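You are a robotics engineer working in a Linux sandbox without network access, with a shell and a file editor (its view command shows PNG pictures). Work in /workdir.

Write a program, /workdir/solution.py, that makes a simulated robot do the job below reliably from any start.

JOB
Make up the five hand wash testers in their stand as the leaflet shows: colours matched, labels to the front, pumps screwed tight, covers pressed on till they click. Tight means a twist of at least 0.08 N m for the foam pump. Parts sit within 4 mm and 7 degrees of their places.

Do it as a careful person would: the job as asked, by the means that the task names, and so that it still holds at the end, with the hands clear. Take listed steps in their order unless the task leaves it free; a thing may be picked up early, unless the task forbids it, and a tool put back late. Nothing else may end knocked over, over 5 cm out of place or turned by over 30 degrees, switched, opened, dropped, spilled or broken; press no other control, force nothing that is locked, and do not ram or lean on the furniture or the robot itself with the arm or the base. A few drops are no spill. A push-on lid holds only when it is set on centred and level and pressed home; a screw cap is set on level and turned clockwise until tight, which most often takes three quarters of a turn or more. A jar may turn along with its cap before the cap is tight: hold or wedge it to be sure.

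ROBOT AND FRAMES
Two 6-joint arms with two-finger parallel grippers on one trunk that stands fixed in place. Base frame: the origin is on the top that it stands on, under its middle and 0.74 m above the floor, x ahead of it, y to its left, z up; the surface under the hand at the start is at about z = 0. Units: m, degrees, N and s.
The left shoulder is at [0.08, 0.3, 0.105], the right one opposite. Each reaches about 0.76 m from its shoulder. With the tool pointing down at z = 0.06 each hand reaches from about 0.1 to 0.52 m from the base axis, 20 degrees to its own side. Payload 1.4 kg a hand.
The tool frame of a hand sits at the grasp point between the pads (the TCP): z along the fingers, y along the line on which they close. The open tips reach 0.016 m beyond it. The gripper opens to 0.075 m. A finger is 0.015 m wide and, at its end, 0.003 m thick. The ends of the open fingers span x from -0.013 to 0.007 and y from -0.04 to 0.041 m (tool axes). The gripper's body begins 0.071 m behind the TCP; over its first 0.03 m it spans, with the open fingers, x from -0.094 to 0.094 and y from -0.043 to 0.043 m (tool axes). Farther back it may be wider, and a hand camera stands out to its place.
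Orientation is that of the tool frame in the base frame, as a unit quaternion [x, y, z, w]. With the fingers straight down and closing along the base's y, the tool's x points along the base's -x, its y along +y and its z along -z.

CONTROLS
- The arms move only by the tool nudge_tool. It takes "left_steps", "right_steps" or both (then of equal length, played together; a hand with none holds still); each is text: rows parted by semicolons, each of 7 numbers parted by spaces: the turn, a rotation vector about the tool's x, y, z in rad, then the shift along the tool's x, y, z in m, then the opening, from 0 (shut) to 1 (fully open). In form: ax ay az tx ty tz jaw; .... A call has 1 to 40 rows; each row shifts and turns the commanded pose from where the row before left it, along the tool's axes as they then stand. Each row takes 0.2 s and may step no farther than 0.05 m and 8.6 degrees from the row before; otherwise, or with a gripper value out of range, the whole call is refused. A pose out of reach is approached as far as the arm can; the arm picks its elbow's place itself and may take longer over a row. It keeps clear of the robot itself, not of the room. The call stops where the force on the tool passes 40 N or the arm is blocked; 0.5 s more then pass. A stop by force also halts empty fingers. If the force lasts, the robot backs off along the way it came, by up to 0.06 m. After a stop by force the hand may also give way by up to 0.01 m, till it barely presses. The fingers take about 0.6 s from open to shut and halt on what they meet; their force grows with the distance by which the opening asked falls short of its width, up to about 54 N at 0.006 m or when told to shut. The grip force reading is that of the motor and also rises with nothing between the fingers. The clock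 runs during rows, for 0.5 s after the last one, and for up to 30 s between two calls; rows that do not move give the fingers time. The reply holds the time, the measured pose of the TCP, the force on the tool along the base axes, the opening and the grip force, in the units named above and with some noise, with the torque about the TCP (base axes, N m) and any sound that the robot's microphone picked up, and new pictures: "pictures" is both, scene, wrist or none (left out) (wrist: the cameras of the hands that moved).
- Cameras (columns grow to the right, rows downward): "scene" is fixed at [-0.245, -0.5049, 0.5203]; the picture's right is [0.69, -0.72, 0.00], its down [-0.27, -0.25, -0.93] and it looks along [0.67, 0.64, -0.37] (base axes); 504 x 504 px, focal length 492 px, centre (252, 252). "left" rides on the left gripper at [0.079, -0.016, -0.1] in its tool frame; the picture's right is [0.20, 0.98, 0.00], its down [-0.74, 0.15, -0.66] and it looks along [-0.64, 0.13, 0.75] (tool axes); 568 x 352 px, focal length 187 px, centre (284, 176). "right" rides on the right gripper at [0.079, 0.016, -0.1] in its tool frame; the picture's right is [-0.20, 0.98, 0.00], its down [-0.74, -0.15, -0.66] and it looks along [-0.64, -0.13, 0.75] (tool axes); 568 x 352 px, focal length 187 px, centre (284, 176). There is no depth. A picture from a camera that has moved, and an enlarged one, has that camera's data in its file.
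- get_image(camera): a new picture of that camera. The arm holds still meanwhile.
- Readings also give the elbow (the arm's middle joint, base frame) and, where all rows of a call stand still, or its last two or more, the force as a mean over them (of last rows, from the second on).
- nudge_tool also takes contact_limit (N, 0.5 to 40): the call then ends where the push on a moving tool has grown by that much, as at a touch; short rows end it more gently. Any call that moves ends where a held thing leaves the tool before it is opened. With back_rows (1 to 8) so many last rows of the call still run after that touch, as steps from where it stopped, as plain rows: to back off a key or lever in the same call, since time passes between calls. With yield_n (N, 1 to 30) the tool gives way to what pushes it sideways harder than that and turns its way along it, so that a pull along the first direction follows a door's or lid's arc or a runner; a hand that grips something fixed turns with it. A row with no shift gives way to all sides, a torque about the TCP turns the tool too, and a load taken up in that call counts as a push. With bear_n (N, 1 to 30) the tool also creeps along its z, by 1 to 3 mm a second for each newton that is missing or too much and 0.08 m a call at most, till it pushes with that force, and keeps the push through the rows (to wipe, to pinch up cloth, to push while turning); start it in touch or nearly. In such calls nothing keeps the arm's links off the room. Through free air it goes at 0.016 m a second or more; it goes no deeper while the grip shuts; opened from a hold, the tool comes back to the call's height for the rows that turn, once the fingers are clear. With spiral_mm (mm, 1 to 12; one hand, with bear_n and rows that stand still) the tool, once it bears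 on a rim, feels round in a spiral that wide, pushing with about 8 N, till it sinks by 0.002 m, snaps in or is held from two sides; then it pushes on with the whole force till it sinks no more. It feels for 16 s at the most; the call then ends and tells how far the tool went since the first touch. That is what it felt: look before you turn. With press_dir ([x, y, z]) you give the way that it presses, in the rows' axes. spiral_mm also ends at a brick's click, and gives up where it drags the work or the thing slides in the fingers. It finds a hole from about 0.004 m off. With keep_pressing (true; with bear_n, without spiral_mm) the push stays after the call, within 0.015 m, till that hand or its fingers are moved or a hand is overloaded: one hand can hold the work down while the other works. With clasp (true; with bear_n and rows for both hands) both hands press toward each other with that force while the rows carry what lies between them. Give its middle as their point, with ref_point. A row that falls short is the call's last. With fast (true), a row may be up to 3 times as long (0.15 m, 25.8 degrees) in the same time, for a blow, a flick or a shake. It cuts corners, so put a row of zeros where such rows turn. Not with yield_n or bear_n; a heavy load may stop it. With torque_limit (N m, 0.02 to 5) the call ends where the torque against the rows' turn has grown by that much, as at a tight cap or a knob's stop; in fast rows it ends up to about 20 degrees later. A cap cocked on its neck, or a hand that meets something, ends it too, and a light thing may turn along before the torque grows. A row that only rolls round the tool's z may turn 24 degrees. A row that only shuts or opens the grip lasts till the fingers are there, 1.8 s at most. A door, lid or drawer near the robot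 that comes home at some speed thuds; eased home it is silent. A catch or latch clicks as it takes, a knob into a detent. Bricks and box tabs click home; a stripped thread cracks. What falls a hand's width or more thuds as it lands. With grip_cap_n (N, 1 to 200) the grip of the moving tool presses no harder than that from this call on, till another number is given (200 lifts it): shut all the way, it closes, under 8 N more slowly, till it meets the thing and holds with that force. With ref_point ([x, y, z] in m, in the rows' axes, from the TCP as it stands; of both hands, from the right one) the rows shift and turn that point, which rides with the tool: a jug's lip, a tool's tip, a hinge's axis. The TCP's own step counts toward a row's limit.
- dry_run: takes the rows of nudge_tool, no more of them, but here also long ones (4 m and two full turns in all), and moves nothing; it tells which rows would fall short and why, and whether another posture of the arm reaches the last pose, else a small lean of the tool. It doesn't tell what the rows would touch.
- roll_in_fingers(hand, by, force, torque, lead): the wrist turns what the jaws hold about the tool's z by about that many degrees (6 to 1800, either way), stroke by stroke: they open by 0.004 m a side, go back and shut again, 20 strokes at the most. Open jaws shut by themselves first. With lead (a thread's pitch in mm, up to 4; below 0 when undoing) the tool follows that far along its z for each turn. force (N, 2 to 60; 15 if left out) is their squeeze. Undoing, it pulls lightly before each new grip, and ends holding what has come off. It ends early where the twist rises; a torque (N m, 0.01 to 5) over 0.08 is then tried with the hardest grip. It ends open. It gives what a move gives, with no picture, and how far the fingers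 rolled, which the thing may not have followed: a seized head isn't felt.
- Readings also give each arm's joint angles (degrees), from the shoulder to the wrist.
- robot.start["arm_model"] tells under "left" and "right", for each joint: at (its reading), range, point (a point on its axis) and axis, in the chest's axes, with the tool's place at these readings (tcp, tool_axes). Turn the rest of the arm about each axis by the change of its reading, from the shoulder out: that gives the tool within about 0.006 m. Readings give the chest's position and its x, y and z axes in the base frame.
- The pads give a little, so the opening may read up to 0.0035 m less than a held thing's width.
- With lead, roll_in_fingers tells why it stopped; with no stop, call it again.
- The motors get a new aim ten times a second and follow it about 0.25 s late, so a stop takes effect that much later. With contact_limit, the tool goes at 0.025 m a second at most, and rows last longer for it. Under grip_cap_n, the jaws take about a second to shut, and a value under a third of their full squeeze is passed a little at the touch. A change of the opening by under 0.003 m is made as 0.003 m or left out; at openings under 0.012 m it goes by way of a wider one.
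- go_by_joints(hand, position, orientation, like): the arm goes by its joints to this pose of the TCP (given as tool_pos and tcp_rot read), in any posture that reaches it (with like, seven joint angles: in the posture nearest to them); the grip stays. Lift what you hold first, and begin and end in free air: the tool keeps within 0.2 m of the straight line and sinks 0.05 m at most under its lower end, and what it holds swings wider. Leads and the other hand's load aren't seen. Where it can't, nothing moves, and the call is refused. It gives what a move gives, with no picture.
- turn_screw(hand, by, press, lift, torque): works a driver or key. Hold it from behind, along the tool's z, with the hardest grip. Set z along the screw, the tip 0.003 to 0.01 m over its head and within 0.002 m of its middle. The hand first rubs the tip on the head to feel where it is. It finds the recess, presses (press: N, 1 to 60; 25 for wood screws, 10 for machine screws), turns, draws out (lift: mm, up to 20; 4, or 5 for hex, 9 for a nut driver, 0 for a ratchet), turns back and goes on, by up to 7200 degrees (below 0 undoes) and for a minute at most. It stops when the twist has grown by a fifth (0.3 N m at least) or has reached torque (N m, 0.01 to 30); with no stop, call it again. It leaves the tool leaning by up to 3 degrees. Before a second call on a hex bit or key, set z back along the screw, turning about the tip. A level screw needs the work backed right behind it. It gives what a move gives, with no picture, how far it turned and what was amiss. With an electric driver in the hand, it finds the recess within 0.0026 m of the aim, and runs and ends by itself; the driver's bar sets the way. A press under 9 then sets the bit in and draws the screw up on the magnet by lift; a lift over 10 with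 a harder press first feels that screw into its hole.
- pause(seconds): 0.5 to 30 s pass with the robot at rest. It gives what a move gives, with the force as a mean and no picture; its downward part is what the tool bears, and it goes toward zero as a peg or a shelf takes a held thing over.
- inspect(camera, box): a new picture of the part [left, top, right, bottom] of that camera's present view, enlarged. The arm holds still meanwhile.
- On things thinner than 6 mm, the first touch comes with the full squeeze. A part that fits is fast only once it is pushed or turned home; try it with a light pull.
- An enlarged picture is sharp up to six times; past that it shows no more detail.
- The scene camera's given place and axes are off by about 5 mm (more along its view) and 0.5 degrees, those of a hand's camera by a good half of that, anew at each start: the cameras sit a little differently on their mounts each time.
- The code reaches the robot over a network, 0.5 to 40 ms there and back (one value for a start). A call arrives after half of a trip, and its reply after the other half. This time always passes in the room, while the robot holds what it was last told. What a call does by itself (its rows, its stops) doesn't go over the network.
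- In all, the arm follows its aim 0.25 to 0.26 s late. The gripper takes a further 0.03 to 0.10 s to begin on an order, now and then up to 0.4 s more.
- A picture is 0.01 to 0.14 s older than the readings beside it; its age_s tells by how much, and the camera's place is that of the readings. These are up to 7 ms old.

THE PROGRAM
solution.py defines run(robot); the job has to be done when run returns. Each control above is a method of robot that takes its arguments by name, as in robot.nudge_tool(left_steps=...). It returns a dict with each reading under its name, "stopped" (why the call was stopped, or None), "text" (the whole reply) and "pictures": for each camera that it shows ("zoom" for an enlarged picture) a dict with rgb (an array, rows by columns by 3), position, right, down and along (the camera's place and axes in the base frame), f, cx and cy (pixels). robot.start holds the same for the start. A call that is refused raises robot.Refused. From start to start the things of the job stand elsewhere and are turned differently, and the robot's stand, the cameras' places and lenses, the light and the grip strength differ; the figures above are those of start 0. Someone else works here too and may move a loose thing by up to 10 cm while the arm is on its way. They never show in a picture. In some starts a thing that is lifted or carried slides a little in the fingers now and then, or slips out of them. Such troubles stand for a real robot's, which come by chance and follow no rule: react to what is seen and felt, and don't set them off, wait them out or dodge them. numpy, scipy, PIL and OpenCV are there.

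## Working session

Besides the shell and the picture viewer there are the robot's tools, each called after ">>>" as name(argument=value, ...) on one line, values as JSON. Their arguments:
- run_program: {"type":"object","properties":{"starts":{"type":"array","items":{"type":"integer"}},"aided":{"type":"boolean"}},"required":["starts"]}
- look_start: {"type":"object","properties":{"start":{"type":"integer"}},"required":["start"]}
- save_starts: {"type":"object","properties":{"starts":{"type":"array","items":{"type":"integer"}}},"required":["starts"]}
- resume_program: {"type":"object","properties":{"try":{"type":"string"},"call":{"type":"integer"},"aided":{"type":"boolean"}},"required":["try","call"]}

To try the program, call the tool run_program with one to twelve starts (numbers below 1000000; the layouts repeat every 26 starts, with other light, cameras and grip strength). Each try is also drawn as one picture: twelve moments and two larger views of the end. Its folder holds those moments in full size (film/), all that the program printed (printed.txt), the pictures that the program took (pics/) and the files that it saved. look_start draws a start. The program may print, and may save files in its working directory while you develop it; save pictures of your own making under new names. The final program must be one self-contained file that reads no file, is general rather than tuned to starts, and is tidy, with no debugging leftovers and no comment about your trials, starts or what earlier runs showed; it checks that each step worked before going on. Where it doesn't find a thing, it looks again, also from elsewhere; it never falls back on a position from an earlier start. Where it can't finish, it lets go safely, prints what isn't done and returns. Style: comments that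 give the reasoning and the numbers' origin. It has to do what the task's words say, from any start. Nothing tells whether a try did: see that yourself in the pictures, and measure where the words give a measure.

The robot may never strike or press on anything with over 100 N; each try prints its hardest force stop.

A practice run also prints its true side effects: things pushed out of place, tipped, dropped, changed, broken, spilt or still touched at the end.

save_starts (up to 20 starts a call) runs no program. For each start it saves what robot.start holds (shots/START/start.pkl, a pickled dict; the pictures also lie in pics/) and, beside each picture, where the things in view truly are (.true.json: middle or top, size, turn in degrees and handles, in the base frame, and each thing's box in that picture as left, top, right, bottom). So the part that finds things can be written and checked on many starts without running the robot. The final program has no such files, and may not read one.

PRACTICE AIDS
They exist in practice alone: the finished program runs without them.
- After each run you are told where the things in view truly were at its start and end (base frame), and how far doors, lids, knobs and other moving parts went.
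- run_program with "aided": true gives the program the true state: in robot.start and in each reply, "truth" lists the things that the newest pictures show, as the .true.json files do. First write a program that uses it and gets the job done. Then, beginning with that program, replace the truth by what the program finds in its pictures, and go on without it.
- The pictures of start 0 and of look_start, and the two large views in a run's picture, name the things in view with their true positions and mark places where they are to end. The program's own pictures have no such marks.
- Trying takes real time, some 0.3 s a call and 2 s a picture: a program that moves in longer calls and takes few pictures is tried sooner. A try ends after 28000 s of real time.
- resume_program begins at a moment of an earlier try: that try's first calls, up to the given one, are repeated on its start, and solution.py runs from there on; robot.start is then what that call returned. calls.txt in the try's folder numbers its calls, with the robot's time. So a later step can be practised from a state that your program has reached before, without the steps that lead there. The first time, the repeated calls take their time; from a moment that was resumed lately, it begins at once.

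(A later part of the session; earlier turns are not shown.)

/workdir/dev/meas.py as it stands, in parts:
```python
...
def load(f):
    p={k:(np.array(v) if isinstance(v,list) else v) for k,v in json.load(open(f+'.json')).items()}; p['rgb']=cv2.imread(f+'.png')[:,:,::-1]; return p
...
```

```bash
cd /workdir; cut -c1-170 runs/021_start15/trace.txt | sed -n '1,200p' | grep -v -E "gate (14|0.0|76)" | head -90; tail -22 runs/021_start22/trace.txt | cut -c1-170
```

```text
   44s c22 TAKE green bottle left cost 0.0 tilt 0 lean 0 facing 9.2 [350.0, 148.9, 0.3] true-est [1.9, 1.1, 0.4] z0.044 yaw-6.0 tilt0
   82s c33   MOVED green cover False 0.0 0.0 0.0 / 0.0 0.0 0.0 [9. 2.] true-est [3.2, 0.4, 0.1] z0.017 yaw82.0 tilt0
   82s c33   held 45.6 -0.9 0.4 0.3 / -0.5 -1.0 -2.1 true-est [1.8, 0.9, 0.3] z0.06 yaw-6.0 tilt0
   82s c33   to home tilt 1
   92s c41   gate 30.0 OK n 3 -0.0 0.5 29.3 / 0.1 -0.2 -0.3 true-est [2.6, 2.1, -1.5] z0.079 yaw-93.0 tilt0
  100s c49   measure green bottle 2.4 twist -0.01 true-est [3.4, 2.3, -1.5] z0.052 yaw-93.0 tilt0
  100s c49 LOOK ROUND ['green cover']
  108s c53 TAKE pink bottle left cost 0.0 tilt 0 lean 0 facing 16.0 [309.3, 63.0, 0.4] true-est [1.6, 1.2, 0.4] z0.044 yaw136.0 tilt0
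  123s c64   held 45.6 -0.1 0.0 -0.6 / -0.2 -0.2 0.9 true-est [1.6, 0.2, -0.6] z0.059 yaw136.0 tilt0
  123s c64   to home tilt 0
  132s c68   gate 30.0 OK n 1 -0.4 -0.3 29.1 / -0.1 0.0 -0.0 true-est [3.4, 1.3, -1.5] z0.079 yaw-92.0 tilt0
  140s c76   measure pink bottle 2.9 twist 0.03 true-est [4.6, 1.4, -2.3] z0.052 yaw-92.0 tilt0
  140s c76 TAKE yellow bottle left cost 0.0 tilt 0 lean 0 facing 27.4 [413.2, 388.9, 0.0] true-est [2.8, 0.2, 0.7] z0.044 yaw-28.0 tilt0
  152s c85   held 45.6 -0.2 0.1 -0.9 / 0.0 -0.2 -0.5 true-est [2.2, 0.7, -0.1] z0.06 yaw-27.0 tilt0
  152s c85   to home tilt 0
  159s c89   gate 30.0 OK n 1 -0.0 0.2 29.6 / 0.1 0.0 -0.2 true-est [3.5, 1.0, -2.0] z0.079 yaw-93.0 tilt0
  168s c97   measure yellow bottle 2.7 twist 0.02 true-est [3.4, 2.3, -2.1] z0.052 yaw-93.0 tilt0
  168s c97 TAKE blue bottle left cost 0.2 tilt 0 lean 0 facing 34.4 [403.9, 295.1, 0.1] true-est [2.1, -0.1, 0.6] z0.044 yaw118.0 tilt0
  181s c106   held 31.7 -0.7 0.7 0.6 / -0.1 -0.0 -1.5 true-est [3.0, 0.5, -0.2] z0.059 yaw119.0 tilt0
  181s c106   to home tilt 0
  203s c123   gate 30.0 OK n 7 -0.7 1.1 30.1 / 0.1 0.4 -0.4 true-est [2.3, 1.1, -5.5] z0.076 yaw-93.0 tilt5
  220s c140   gate 30.0 OK n 7 -1.8 -0.1 28.7 / 0.3 0.4 -0.3 true-est [1.2, 1.7, -0.1] z0.08 yaw-91.0 tilt1
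  229s c148   measure blue bottle 0.9 twist 0.02 true-est [1.8, 2.0, -0.2] z0.052 yaw-91.0 tilt0
  229s c148 TAKE orange bottle left cost 0.1 tilt 10 lean 0 facing 0.8 [169.6, 416.6, 0.6] true-est [2.3, 0.3, 0.1] z0.044 yaw89.0 tilt0
  243s c157   held 45.6 -0.3 -0.2 -6.0 / -0.2 -6.0 -1.8 true-est [0.4, 1.7, -6.4] z0.062 yaw89.0 tilt0
  243s c157   to home tilt 16
  261s c169   gate 30.0 OK n 5 0.6 -0.2 29.5 / -0.1 -0.0 0.2 true-est [0.8, 1.2, -2.1] z0.079 yaw-92.0 tilt1
  270s c177   measure orange bottle 2.4 twist -0.01 true-est [0.1, 1.1, -2.1] z0.052 yaw-91.0 tilt0
  270s c177 TAKE green pump left cost 2.0 tilt 20 lean 0 facing 0.0 [405.5, 84.6, 13.4] true-est [1.4, 1.5, 0.8] z0.065 yaw9.0 tilt0
  286s c187   held 32.3 0.2 0.2 1.2 / 0.1 -0.3 -1.1 true-est [0.9, 1.1, 0.0] z0.139 yaw9.0 tilt0
  286s c187   to home tilt 20
  307s c205   gate 16.0 OK n 7 -0.1 -0.5 17.3 / -0.4 -0.2 -0.2 true-est [1.0, 2.4, -0.7] z0.093 yaw9.0 tilt1
  309s c207   gate 9.0 OK n 1 -1.5 0.8 8.7 / 0.4 0.6 -0.1 true-est [1.6, 1.2, -1.1] z0.084 yaw9.0 tilt0
  314s c211   measure green pump 6.1 twist -0.01 true-est [1.3, 2.2, -1.6] z0.081 yaw9.0 tilt0
  314s c211 SCREW green pump
  333s c220   measure green pump 3.8 twist -0.03 true-est [1.1, 1.5, -0.3] z0.08 yaw-154.0 tilt0
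  352s c227   measure green pump 2.2 twist 0.01 true-est [1.3, 1.8, 0.3] z0.079 yaw41.0 tilt0
  370s c234   measure green pump 1.0 twist -0.03 true-est [1.8, 1.4, -0.5] z0.077 yaw-123.0 tilt0
  389s c241   measure green pump -0.8 twist -0.02 true-est [1.5, 1.6, 0.4] z0.076 yaw72.0 tilt0
  408s c249   measure green pump -1.0 twist 0.2 true-est [1.6, 2.3, -0.4] z0.075 yaw8.0 tilt0
  425s c257   measure green pump -0.6 twist 0.32 true-est [1.9, 1.1, -0.9] z0.075 yaw8.0 tilt0
  428s c258   fast True
  428s c258 TAKE blue pump left cost 2.1 tilt 20 lean 1 facing 0.0 [404.0, -15.9, 13.7] true-est [1.3, 1.5, 0.5] z0.065 yaw59.0 tilt0
  445s c269   held 32.1 -1.1 0.0 0.3 / -0.0 -0.3 -1.4 true-est [0.4, 1.1, 0.5] z0.137 yaw59.0 tilt0
  445s c269   to home tilt 20
  465s c287   gate 16.0 OK n 7 1.9 0.6 14.4 / 0.2 0.1 0.5 true-est [0.4, 1.6, 0.2] z0.091 yaw38.0 tilt1
  466s c289   gate 9.0 OK n 1 0.6 0.4 7.9 / -0.0 0.2 -0.1 true-est [0.2, 2.2, 0.7] z0.085 yaw37.0 tilt1
  471s c293   measure blue pump 5.8 twist 0.02 true-est [0.6, 1.1, -1.2] z0.081 yaw40.0 tilt0
  471s c293 SCREW blue pump
  493s c304   measure blue pump 3.6 twist 0.01 true-est [0.9, 2.3, 0.0] z0.08 yaw-125.0 tilt0
  517s c315   measure blue pump 2.7 twist -0.05 true-est [0.4, 1.3, -0.1] z0.079 yaw71.0 tilt0
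  538s c324   measure blue pump 0.8 twist -0.05 true-est [1.0, 2.1, -0.2] z0.077 yaw-93.0 tilt0
  557s c331   measure blue pump -0.2 twist 0.04 true-est [0.8, 1.3, -0.2] z0.076 yaw103.0 tilt0
  574s c335 !! send the left arm stopped: stopped in row 24 (left hand): the held thing left the tool; the commanded pose is now the measured one
  579s c338 SCREW blue pump
  602s c350   measure blue pump -1.1 twist 0.18 true-est [1.0, 2.4, -0.2] z0.075 yaw37.0 tilt0
  616s c357   measure blue pump -0.5 twist 0.16 true-est [1.3, 1.8, -0.8] z0.075 yaw37.0 tilt0
  619s c358   fast True
  619s c358 TAKE orange pump right cost 2.2 tilt 20 lean 0 facing 0.0 [403.2, -64.9, 13.7] true-est [0.1, 0.9, 0.5] z0.065 yaw109.0 tilt0
  638s c370   held 32.3 0.5 -0.3 1.1 / -0.0 0.2 0.1 true-est [-1.2, 1.6, 1.0] z0.14 yaw109.0 tilt0
  638s c370   to home tilt 21
  648s c376   gate 16.0 OK n 1 0.2 -0.2 13.6 / -0.4 0.2 -0.2 true-est [-0.6, 1.1, -0.4] z0.09 yaw155.0 tilt0
  650s c378   gate 9.0 OK n 1 0.3 -0.2 8.3 / 0.1 0.1 -0.1 true-est [-0.5, 1.3, -0.0] z0.085 yaw155.0 tilt1
  654s c382   measure orange pump 5.8 twist 0.01 true-est [0.1, 2.5, -1.6] z0.081 yaw156.0 tilt0
  654s c382 SCREW orange pump
  677s c393   measure orange pump 3.6 twist 0.02 true-est [0.9, 4.5, -0.6] z0.08 yaw-10.0 tilt0
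  695s c400   measure orange pump 1.9 twist 0.03 true-est [1.8, 4.6, 0.0] z0.079 yaw-174.0 tilt0
  712s c406   measure orange pump 0.6 twist 0.0 true-est [1.6, 4.4, -0.7] z0.077 yaw19.0 tilt0
  731s c413   measure orange pump -0.7 twist 0.0 true-est [0.7, 3.3, -0.4] z0.076 yaw-146.0 tilt0
  749s c420   measure orange pump -1.4 twist 0.25 true-est [1.7, 4.1, -0.8] z0.075 yaw154.0 tilt0
Traceback (most recent call last):
  File "solution.py", line 1855, in run
    try: J.run()
         ~~~~~^^
  File "solution.py", line 1759, in run
    self.work_through(parts)
    ~~~~~~~~~~~~~~~~~^^^^^^^
  File "solution.py", line 1750, in work_through
    self.advance(waiting)
    ~~~~~~~~~~~~^^^^^^^^^
  File "solution.py", line 1815, in g
    try: r=f(s,*a,**k)
           ~^^^^^^^^^^
  File "solution.py", line 1716, in advance
    return self.screw(part) if part.kind is PUMPS else self.press(part)
           ~~~~~~~~~~^^^^^^
  File "solution.py", line 1815, in g
    try: r=f(s,*a,**k)
           ~^^^^^^^^^^
  File "solution.py", line 1687, in screw
  File "solution.py", line 1815, in g
    try: r=f(s,*a,**k)
           ~^^^^^^^^^^
  File "solution.py", line 905, in follow
    self.send(np.clip(np.vstack([aims, aims[-1], aims[-1], rows[-1]]), self.chain.low, self.chain.high))
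    ~~~~~~~~~^^^^^^^^^^^^^^^^^^^^^^^^^^^^^^^^^^^^^^^^^^^^^^^^^^^^^^^^^^^^^^^^^^^^^^^^^^^^^^^^^^^^^^^^^^^
  File "solution.py", line 1815, in g
    try: r=f(s,*a,**k)
           ~^^^^^^^^^^
  File "solution.py", line 863, in send
    self.read(self.robot.nudge_tool(**{f"{self.side}_steps": rows}, **options))
              ~~~~~~~~~~~~~~~~~~~~~^^^^^^^^^^^^^^^^^^^^^^^^^^^^^^^^^^^^^^^^^^^
  File "solution.py", line 1777, in call
    try: r=getattr(s.r,name)(**kw)
           ~~~~~~~~~~~~~~~~~^^^^^^
Refused: row 1 steps farther than a row can; nothing moved
```

```bash
cd /workdir && cat > dev/mv.py <<'E'
import pickle,sys,numpy as np
np.set_printoptions(precision=2,suppress=True,linewidth=170)
for d in sys.argv[1:]:
    M=pickle.load(open(d+'/moves.pkl','rb'))
    for side in ('left','right'):
        m=[x for x in M if x[0]==side and x[4]]
        if len(m)<15: continue
        q0,g,lead,q1=[np.degrees(np.array([x[i] for x in m])) for i in (1,2,3,7)]
        D=g-q0; short=(g-q1)*np.sign(D); tot=np.abs(D).max(1)
        print(d,side,len(m),'lead now',lead[-1])
        for lo,hi in ((0,.1),(.1,.3),(.3,1),(1,4),(4,15),(15,300)):
            out=[]
            for j in range(6):
                k=(np.abs(D[:,j])>=lo)&(np.abs(D[:,j])<hi)
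                need=short[k,j]+lead[k,j]*np.minimum(np.abs(D[k,j])/.1,1)
                out.append(f'{np.median(need):5.2f}|{np.median(short[k,j]):5.2f}+-{short[k,j].std():.2f}({k.sum():3d})' if k.sum()>2 else ' '*22)
            print(f'  {lo:4}',*out)
E
python3 dev/mv.py runs/021_start15 runs/021_start22
```

```text
runs/021_start15 left 120 lead now [0.61 0.63 0.76 0.74 0.62 0.94]
     0  0.15|-0.00+-0.11( 20)  0.33| 0.00+-0.07( 24)  0.25| 0.02+-0.10( 20)  0.45| 0.00+-0.13( 15)  0.25| 0.03+-0.09( 36)  0.26|-0.10+-0.20( 11)
   0.1  0.39| 0.05+-0.15( 13)  0.69| 0.08+-0.17( 16)  0.75| 0.13+-0.18( 13)  0.74|-0.08+-0.14( 14)  0.62| 0.07+-0.23( 20)  0.66| 0.04+-0.34( 13)
   0.3  0.71| 0.21+-0.26( 43)  0.62| 0.03+-0.18( 29)  0.76| 0.05+-0.21( 22)  0.81|-0.03+-0.23( 30)  0.63| 0.02+-0.17( 38)  0.63| 0.07+-0.26( 46)
     1  0.38|-0.00+-0.19(  5)  0.69| 0.12+-0.21( 14)  0.54|-0.05+-0.27( 16)  0.78| 0.01+-0.25( 28)  0.66| 0.18+-0.43(  7)  0.58| 0.03+-0.23( 11)
     4  0.46|-0.03+-0.25( 18)  0.55|-0.06+-0.15( 20)  0.49|-0.13+-0.32( 38)  0.79| 0.03+-0.23( 33)  0.67| 0.05+-0.11(  8)  0.34|-0.21+-0.28(  4)
    15  0.23|-0.08+-0.29( 21)  0.62|-0.04+-0.18( 17)  0.53|-0.04+-0.39( 11)                         0.64| 0.17+-0.20( 11)  0.54| 0.00+-0.32( 35)
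runs/021_start22 left 112 lead now [0.62 0.7  1.14 0.84 0.45 0.83]
     0  0.15| 0.02+-0.18( 25)  0.51| 0.07+-0.07(  9)  0.66| 0.08+-0.57(  9)  0.32|-0.02+-0.11( 25)  0.25| 0.05+-0.06( 37)  0.29| 0.04+-0.13( 25)
   0.1  0.57| 0.08+-0.10( 15)  0.80| 0.11+-0.24( 12)  0.89| 0.04+-0.58( 10)  0.68| 0.04+-0.20(  7)  0.47| 0.00+-0.14( 15)  0.56| 0.06+-0.22( 11)
   0.3  0.49| 0.13+-0.24( 24)  0.85| 0.06+-0.35( 42)  1.08| 0.28+-0.35( 28)  0.81| 0.12+-0.39( 29)  0.56| 0.09+-0.20( 27)  0.59| 0.07+-0.26( 32)
     1  0.44|-0.00+-0.27( 11)  0.72| 0.11+-0.39( 17)  1.05|-0.14+-0.58( 25)  0.66|-0.05+-0.43( 24)  0.57| 0.14+-0.16( 10)  0.58| 0.03+-0.29(  8)
     4  0.64| 0.19+-0.42( 12)  0.87| 0.11+-0.35( 13)  0.82| 0.23+-0.95( 22)  0.42|-0.14+-0.42( 22)  0.52| 0.11+-0.31(  8)  1.23| 0.71+-0.66(  4)
    15  0.44| 0.02+-0.31( 25)  0.58|-0.06+-0.48( 19)  0.33|-0.30+-0.62( 18)  0.20|-0.34+-0.40(  5)  0.41|-0.01+-0.19( 15)  0.40|-0.04+-0.31( 32)
runs/021_start22 right 60 lead now [0.5  0.78 0.65 0.68 0.51 0.43]
     0  0.17| 0.05+-0.11(  8)  0.29| 0.03+-0.16(  8)  0.26| 0.02+-0.07( 11)  0.32|-0.01+-0.28( 13)  0.12| 0.02+-0.05( 16)  0.20|-0.00+-0.08( 11)
   0.1  0.46| 0.12+-0.14( 10)  0.83| 0.14+-0.21( 18)  0.67| 0.13+-0.19( 13)  0.60|-0.01+-0.16(  9)  0.53| 0.06+-0.11(  8)  0.25|-0.16+-0.11(  5)
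   0.3  0.58| 0.24+-0.21( 13)  1.03| 0.31+-0.25( 10)  0.59|-0.06+-0.27(  7)  0.72| 0.11+-0.21( 16)  0.53| 0.07+-0.14( 17)  0.49| 0.07+-0.22( 14)
     1  0.46| 0.01+-0.32(  5)  0.98| 0.18+-0.16(  6)  0.28|-0.29+-0.30(  7)  0.48|-0.17+-0.41( 12)  0.57| 0.13+-0.53(  5)  0.60| 0.14+-0.43(  8)
     4  0.35| 0.07+-0.20( 10)  0.62|-0.06+-0.21(  9)  0.77| 0.16+-0.23( 15)  0.72| 0.12+-0.21(  9)  0.70| 0.30+-0.25(  3)                       
    15  0.47| 0.05+-0.50( 14)  0.62| 0.01+-0.23(  9)  0.50|-0.05+-0.47(  7)                         0.50| 0.10+-0.14( 11)  0.33|-0.08+-0.28( 20)
```

```bash
cd /workdir && cat > dev/mv2.py <<'E'
import pickle,sys,numpy as np
np.set_printoptions(precision=2,suppress=True,linewidth=170)
d=sys.argv[1]; M=pickle.load(open(d+'/moves.pkl','rb')); side=sys.argv[2]
m=[x for x in M if x[0]==side]
for i,x in list(enumerate(m))[int(sys.argv[3]):int(sys.argv[4])]:
    q0,g,lead,q1=[np.degrees(x[i]) for i in (1,2,3,7)]; w=np.clip((g-q0)/.1,-1,1)
    print(f'{i:3d}','F' if x[4] else '-','H' if x[6] else '-',' '.join(f'{v:6.1f}' for v in g-q0),'| aim-q',' '.join(f'{v:5.2f}' for v in g+w*lead-q1),'| res',' '.join(f'{v:5.2f}' for v in g-q1))
E
python3 dev/mv2.py runs/021_start15 left 42 75; python3 dev/mv2.py runs/021_start22 left 95 125
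```

```text
 42 F -   -0.1    0.9    3.4   -4.3    0.2    0.1 | aim-q -0.25  0.24  1.08 -1.19  0.62  0.46 | res  0.01 -0.32  0.49 -0.46  0.08  0.09
 43 - H    0.0   -0.9   -3.3    4.1   -0.0    0.0 | aim-q  0.04 -0.92 -0.75  0.85 -0.02  0.00 | res  0.04 -0.40 -0.11  0.08 -0.02  0.00
 44 F H   66.1   -7.1    0.0    6.6   -0.2 -146.2 | aim-q  0.35 -0.51  0.09  0.47 -0.21 -0.50 | res  0.05  0.01  0.01 -0.31  0.33 -0.05
 45 F H    0.9    3.7    1.0   -2.5    0.7    0.5 | aim-q  0.39  1.12  0.35 -1.31  0.53  0.52 | res  0.09  0.60 -0.29 -0.53 -0.01  0.07
 46 F H   -0.1   -0.1    0.3   -1.1   -0.8   -0.2 | aim-q -0.16 -0.35  0.45 -0.79 -0.86 -0.22 | res  0.07  0.00 -0.19 -0.01 -0.32  0.24
 47 F H    0.2    0.2   -0.5    0.6    0.9    1.0 | aim-q  0.35  0.48 -0.65  0.67  0.60  0.50 | res  0.04 -0.04 -0.03 -0.11  0.03  0.07
 48 F H    0.2    0.3   -0.2    0.1    0.1    0.3 | aim-q  0.39  0.76 -0.77  0.74  0.45  0.60 | res  0.08  0.25 -0.15 -0.02 -0.05  0.16
 49 F H    0.5    1.2   -0.8    0.8    0.7    0.8 | aim-q  0.53  0.64 -0.66  0.54  0.72  0.51 | res  0.21  0.10 -0.02 -0.23  0.15  0.06
 50 F H    0.1   -0.5    0.4   -0.7   -0.4   -0.6 | aim-q  0.38 -0.57  0.66 -1.08 -0.86 -0.27 | res  0.17 -0.02  0.02 -0.34 -0.27  0.19
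 51 F H    0.0   -0.1    0.1   -0.4   -0.1    0.4 | aim-q  0.25 -0.70  0.60 -1.27 -0.71  0.56 | res  0.09 -0.15  0.09 -0.49 -0.17  0.12
 52 - H    0.2    0.8    2.9   -3.8    0.3    0.6 | aim-q -0.06  1.29  2.06 -1.23  1.34  0.15 | res -0.40  0.72  1.42 -0.41  0.72 -0.30
 53 - H    0.0   -0.3   -1.9    2.1   -0.0    0.0 | aim-q  0.08 -0.80 -0.65  0.63  0.11  0.01 | res  0.08 -0.23 -0.01 -0.20  0.11  0.00
 54 F H   -4.8   -9.1    8.8   -8.7   -7.0   -5.3 | aim-q -0.23 -0.45  0.41 -1.01 -0.52  0.04 | res  0.11  0.12 -0.23 -0.19  0.09  0.49
 55 F H   -0.3   -1.1    0.9   -0.8   -0.7    0.0 | aim-q -0.18 -0.58  0.58 -0.99 -0.61  0.26 | res  0.16 -0.01 -0.06 -0.17  0.01  0.15
 56 F H   -0.1   -0.4    0.2   -0.4   -0.3   -0.2 | aim-q -0.29 -0.66  0.56 -0.95 -0.79 -0.18 | res -0.03 -0.09 -0.08 -0.11 -0.17  0.27
 57 F H   -0.2   -0.4    0.2   -0.2   -0.3    0.3 | aim-q -0.15 -0.79  0.75 -1.03 -0.63  0.62 | res  0.18 -0.21  0.12 -0.18  0.00  0.20
 58 F H    0.4   -0.2    0.0   -0.1   -0.0   -0.0 | aim-q  0.71 -0.52  0.20 -0.81 -0.09  0.18 | res  0.40  0.08 -0.03  0.06  0.04  0.21
 59 F H   -0.8   -3.2    2.3   -2.1   -0.5    2.3 | aim-q -0.22 -0.44  0.45 -1.08 -0.64  0.66 | res  0.13  0.15 -0.19 -0.22 -0.01  0.21
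 60 F H    0.6    0.4   -0.5   -0.4   -0.1    0.4 | aim-q  0.43  0.37 -0.59 -1.10 -0.34  0.52 | res  0.08 -0.23  0.06 -0.24  0.05  0.07
 61 - H   -0.5    0.0    3.4   -3.9    0.4    0.1 | aim-q -0.37  0.24  0.78 -1.04  1.12  0.60 | res -0.02  0.02  0.14 -0.16  0.49  0.17
 62 - H    0.9    2.2    1.6   -2.4    1.1    0.5 | aim-q  0.45  1.19  0.53 -0.76  1.03  0.53 | res  0.09  0.62 -0.11  0.12  0.40  0.07
 63 - -   -1.9   -3.6  -10.4   14.1   -0.5   -1.9 | aim-q -0.18 -0.65 -0.58  0.34 -0.74  0.10 | res  0.17 -0.08  0.05 -0.54 -0.11  0.55
 64 F -  -86.0   -0.7    5.4   13.2   13.0    3.8 | aim-q -0.21 -0.76  0.90  0.75  0.48  0.72 | res  0.15 -0.19  0.26 -0.13 -0.16  0.27
 65 F -   -0.4   -0.4    9.6   -9.1    0.9   -0.8 | aim-q -0.14 -0.80  0.67 -0.79  0.56 -0.05 | res  0.21 -0.23  0.03  0.10 -0.07  0.40
 66 F -   -0.2    0.5    4.1   -4.7    0.1    0.0 | aim-q -0.40  0.57  0.70 -1.11  0.33  0.29 | res -0.05  0.00  0.06 -0.22  0.00  0.08
 67 - H    0.0   -1.2   -3.4    4.5   -0.0    0.0 | aim-q  0.01 -0.88 -0.35  0.91  0.02  0.01 | res  0.01 -0.31  0.29 -0.00  0.02  0.01
 68 F H  112.0   11.2  -15.0   -8.3    9.6  -70.6 | aim-q  0.41  0.57 -0.66 -0.94  0.74 -0.45 | res  0.05 -0.00 -0.01 -0.03  0.11  0.00
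 69 F H    0.4    0.5    3.0   -3.9    0.2    0.8 | aim-q  0.21  0.84  0.84 -1.55  0.13  0.35 | res -0.16  0.27  0.19 -0.64 -0.51 -0.10
 70 F H   -3.2    1.2   -3.9    3.5   -7.2   -1.8 | aim-q -0.34  0.74 -0.99  0.73 -0.78 -0.25 | res  0.00  0.15 -0.33 -0.25 -0.15  0.19
 71 F H    0.0   -0.3    0.1   -0.4   -0.5   -0.4 | aim-q  0.15 -0.76  0.19 -1.09 -0.58 -0.21 | res  0.05 -0.17 -0.21 -0.12  0.05  0.23
 72 F H   -0.0   -0.2   -0.2   -0.1   -0.1    0.4 | aim-q -0.11 -0.62 -0.82 -1.09 -0.38  0.65 | res -0.09 -0.01 -0.16 -0.10  0.03  0.23
 73 F H   -0.2   -0.1   -0.1   -0.1   -0.1    0.2 | aim-q -0.26 -0.38 -0.48 -0.79 -0.42  0.37 | res  0.09 -0.06 -0.04  0.20  0.09 -0.07
 74 - H    0.1    0.7    3.0   -3.5    0.0   -0.3 | aim-q  0.43  0.68  0.46 -0.85  0.04 -0.40 | res  0.11  0.07 -0.21  0.15  0.02  0.03
 95 - H   -0.1    0.4    1.4   -1.4   -0.1    0.1 | aim-q -0.62  1.15  1.15 -0.34 -0.51  0.22 | res -0.11  0.37  0.19  0.14 -0.07 -0.14
 96 - -   -1.7   -3.5  -10.0   13.6   -0.7   -1.7 | aim-q -0.57 -0.39 -0.77  0.54 -0.77 -0.94 | res -0.06  0.39  0.18  0.06 -0.26 -0.26
 97 F -   -4.2   21.0  -19.9   20.0    6.6   68.5 | aim-q -0.68  1.02 -1.14  0.67  0.51  0.27 | res -0.17  0.24 -0.18  0.19 -0.00 -0.42
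 98 F -    0.6   -0.7   14.4  -13.5    0.1   -0.0 | aim-q  0.42 -0.46  0.02 -0.35  0.39 -0.29 | res -0.09  0.32 -0.94  0.14  0.09 -0.25
 99 F -   -0.6    0.5   -1.1    0.2    0.2   -0.1 | aim-q -0.39  1.12 -1.26  0.68  0.44 -0.51 | res  0.12  0.34 -0.30  0.20 -0.07  0.13
100 - -   15.9   -7.4    7.8   -0.5   -0.1 -149.3 | aim-q  0.11 -0.72  0.39  0.13 -0.82 -1.34 | res -0.39  0.10 -0.59  0.63 -0.31 -0.65
101 F -  -16.0    7.7   -8.4    0.8   -0.3  148.9 | aim-q -0.62  1.30 -2.49  1.17 -0.38  0.29 | res -0.12  0.49 -1.51  0.67  0.13 -0.40
102 F -   -0.2    0.6   -1.5    0.8   -0.0   -0.5 | aim-q -0.60  0.75 -1.26  1.03 -0.06 -0.73 | res -0.10 -0.07 -0.28  0.53 -0.02 -0.04
103 F -   -0.1   -0.1   -0.3    0.5   -0.0   -0.0 | aim-q -0.59 -0.45 -1.49  1.13 -0.11 -0.29 | res -0.10  0.10 -0.47  0.57 -0.04 -0.04
104 F -   -0.1    0.1   -0.5    0.6   -0.0   -0.0 | aim-q -0.71  0.64 -1.54  1.04 -0.15 -0.33 | res -0.21  0.09 -0.48  0.43 -0.00 -0.07
105 F -   -0.2    0.1   -0.5    0.4   -0.0   -0.1 | aim-q -0.70  0.82 -1.55  1.11 -0.09 -0.46 | res -0.19  0.10 -0.44  0.46 -0.01 -0.05
106 F -   -0.2    0.1   -0.4    0.5   -0.0   -0.1 | aim-q -0.65  0.85 -1.43  1.04 -0.12 -0.42 | res -0.12  0.06 -0.28  0.34 -0.05 -0.04
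107 - -   15.6   -7.6    7.9   -0.4    0.0 -149.5 | aim-q  0.14  0.12 -0.15  0.41 -0.28 -1.06 | res -0.40  0.93 -1.33  1.14 -0.49 -0.37
108 F -  -15.9    8.4   -9.0    1.0   -0.3  149.1 | aim-q -0.85  1.20 -2.65  1.41 -0.60  0.35 | res -0.31  0.39 -1.47  0.68 -0.09 -0.34
109 F -   -0.4    0.5   -1.5    0.8   -0.3   -0.5 | aim-q -0.50  1.07 -1.68  1.27 -0.40 -0.47 | res  0.04  0.26 -0.50  0.53  0.10  0.22
110 - -   15.8   -7.5    7.6   -0.2    0.2 -149.3 | aim-q  0.33 -0.20  0.10  0.18  0.17 -0.66 | res -0.21  0.63 -1.13  0.97 -0.32  0.01
111 F -  -15.9    8.4   -9.1    1.1   -0.2  149.4 | aim-q -0.56  1.03 -2.53  1.55 -0.51  0.39 | res -0.02  0.20 -1.30  0.76 -0.02 -0.27
112 F -   -0.1    0.3   -1.3    0.9   -0.3   -0.4 | aim-q -0.56  0.71 -1.21  0.80 -0.47 -0.74 | res -0.02 -0.13  0.03  0.01  0.02 -0.07
113 - -   15.7   -7.9    7.8   -0.3    0.2 -149.4 | aim-q  0.12 -0.58  0.18  0.40  0.29 -1.12 | res -0.42  0.24 -1.04  1.19 -0.20 -0.44
114 F -  -15.8    8.0   -9.0    1.2   -0.1  149.0 | aim-q -0.59  1.35 -2.50  1.42 -0.68  0.67 | res -0.05  0.53 -1.27  0.63 -0.19 -0.01
115 F -   -0.2    0.6   -1.2    0.7   -0.4    0.1 | aim-q -0.57  0.87 -1.51  1.15 -0.58  0.28 | res -0.03  0.04 -0.29  0.36 -0.09 -0.18
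116 - -   15.7   -7.8    7.9   -0.4    0.0 -149.7 | aim-q  0.16 -0.35  0.28 -0.06  0.07 -0.95 | res -0.38  0.48 -0.98  0.76 -0.17 -0.27
117 F -  -16.1    8.1   -9.0    1.3   -0.2  149.3 | aim-q -0.60  0.94 -2.35  1.37 -0.63  0.67 | res -0.06  0.11 -1.09  0.54 -0.13 -0.00
118 F -   -0.2    0.2   -1.1    0.6   -0.3    0.0 | aim-q -0.58  0.66 -1.05  0.89 -0.59  0.05 | res -0.04 -0.16  0.21  0.07 -0.09  0.01
119 - -   15.8   -8.0    8.4   -0.7    0.1 -149.5 | aim-q  0.65 -0.58  0.46  0.29 -0.49 -2.58 | res  0.10  0.23 -0.77  1.12 -0.87 -1.91
120 F -  -15.3    7.9   -9.0    1.6   -1.0  148.2 | aim-q -0.62  1.01 -2.60  1.73 -0.71  0.38 | res -0.08  0.20 -1.36  0.90 -0.20 -0.30
121 F -   -0.3    0.3   -1.3    0.9   -0.2   -0.3 | aim-q -0.48  0.84 -1.43  1.15 -0.47 -0.40 | res  0.07  0.03 -0.19  0.32  0.04  0.27
122 - -    5.4    3.8   -4.9    1.1    0.1  -39.6 | aim-q  0.63  0.64 -1.21  1.03  0.07 -2.86 | res  0.09 -0.17  0.05  0.17 -0.23 -2.21
123 F -   -0.4    0.8  -14.6   13.9   -0.0   -0.1 | aim-q -0.62  1.28 -1.69  1.31 -0.08 -0.46 | res -0.08  0.47 -0.44  0.45 -0.08  0.18
124 F -  -59.3  -52.7   10.3    0.1    1.3  -11.5 | aim-q  0.25 -0.02  0.36  0.60  0.84 -0.09 | res  0.79  0.79 -0.89  0.09  0.33  0.55
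```

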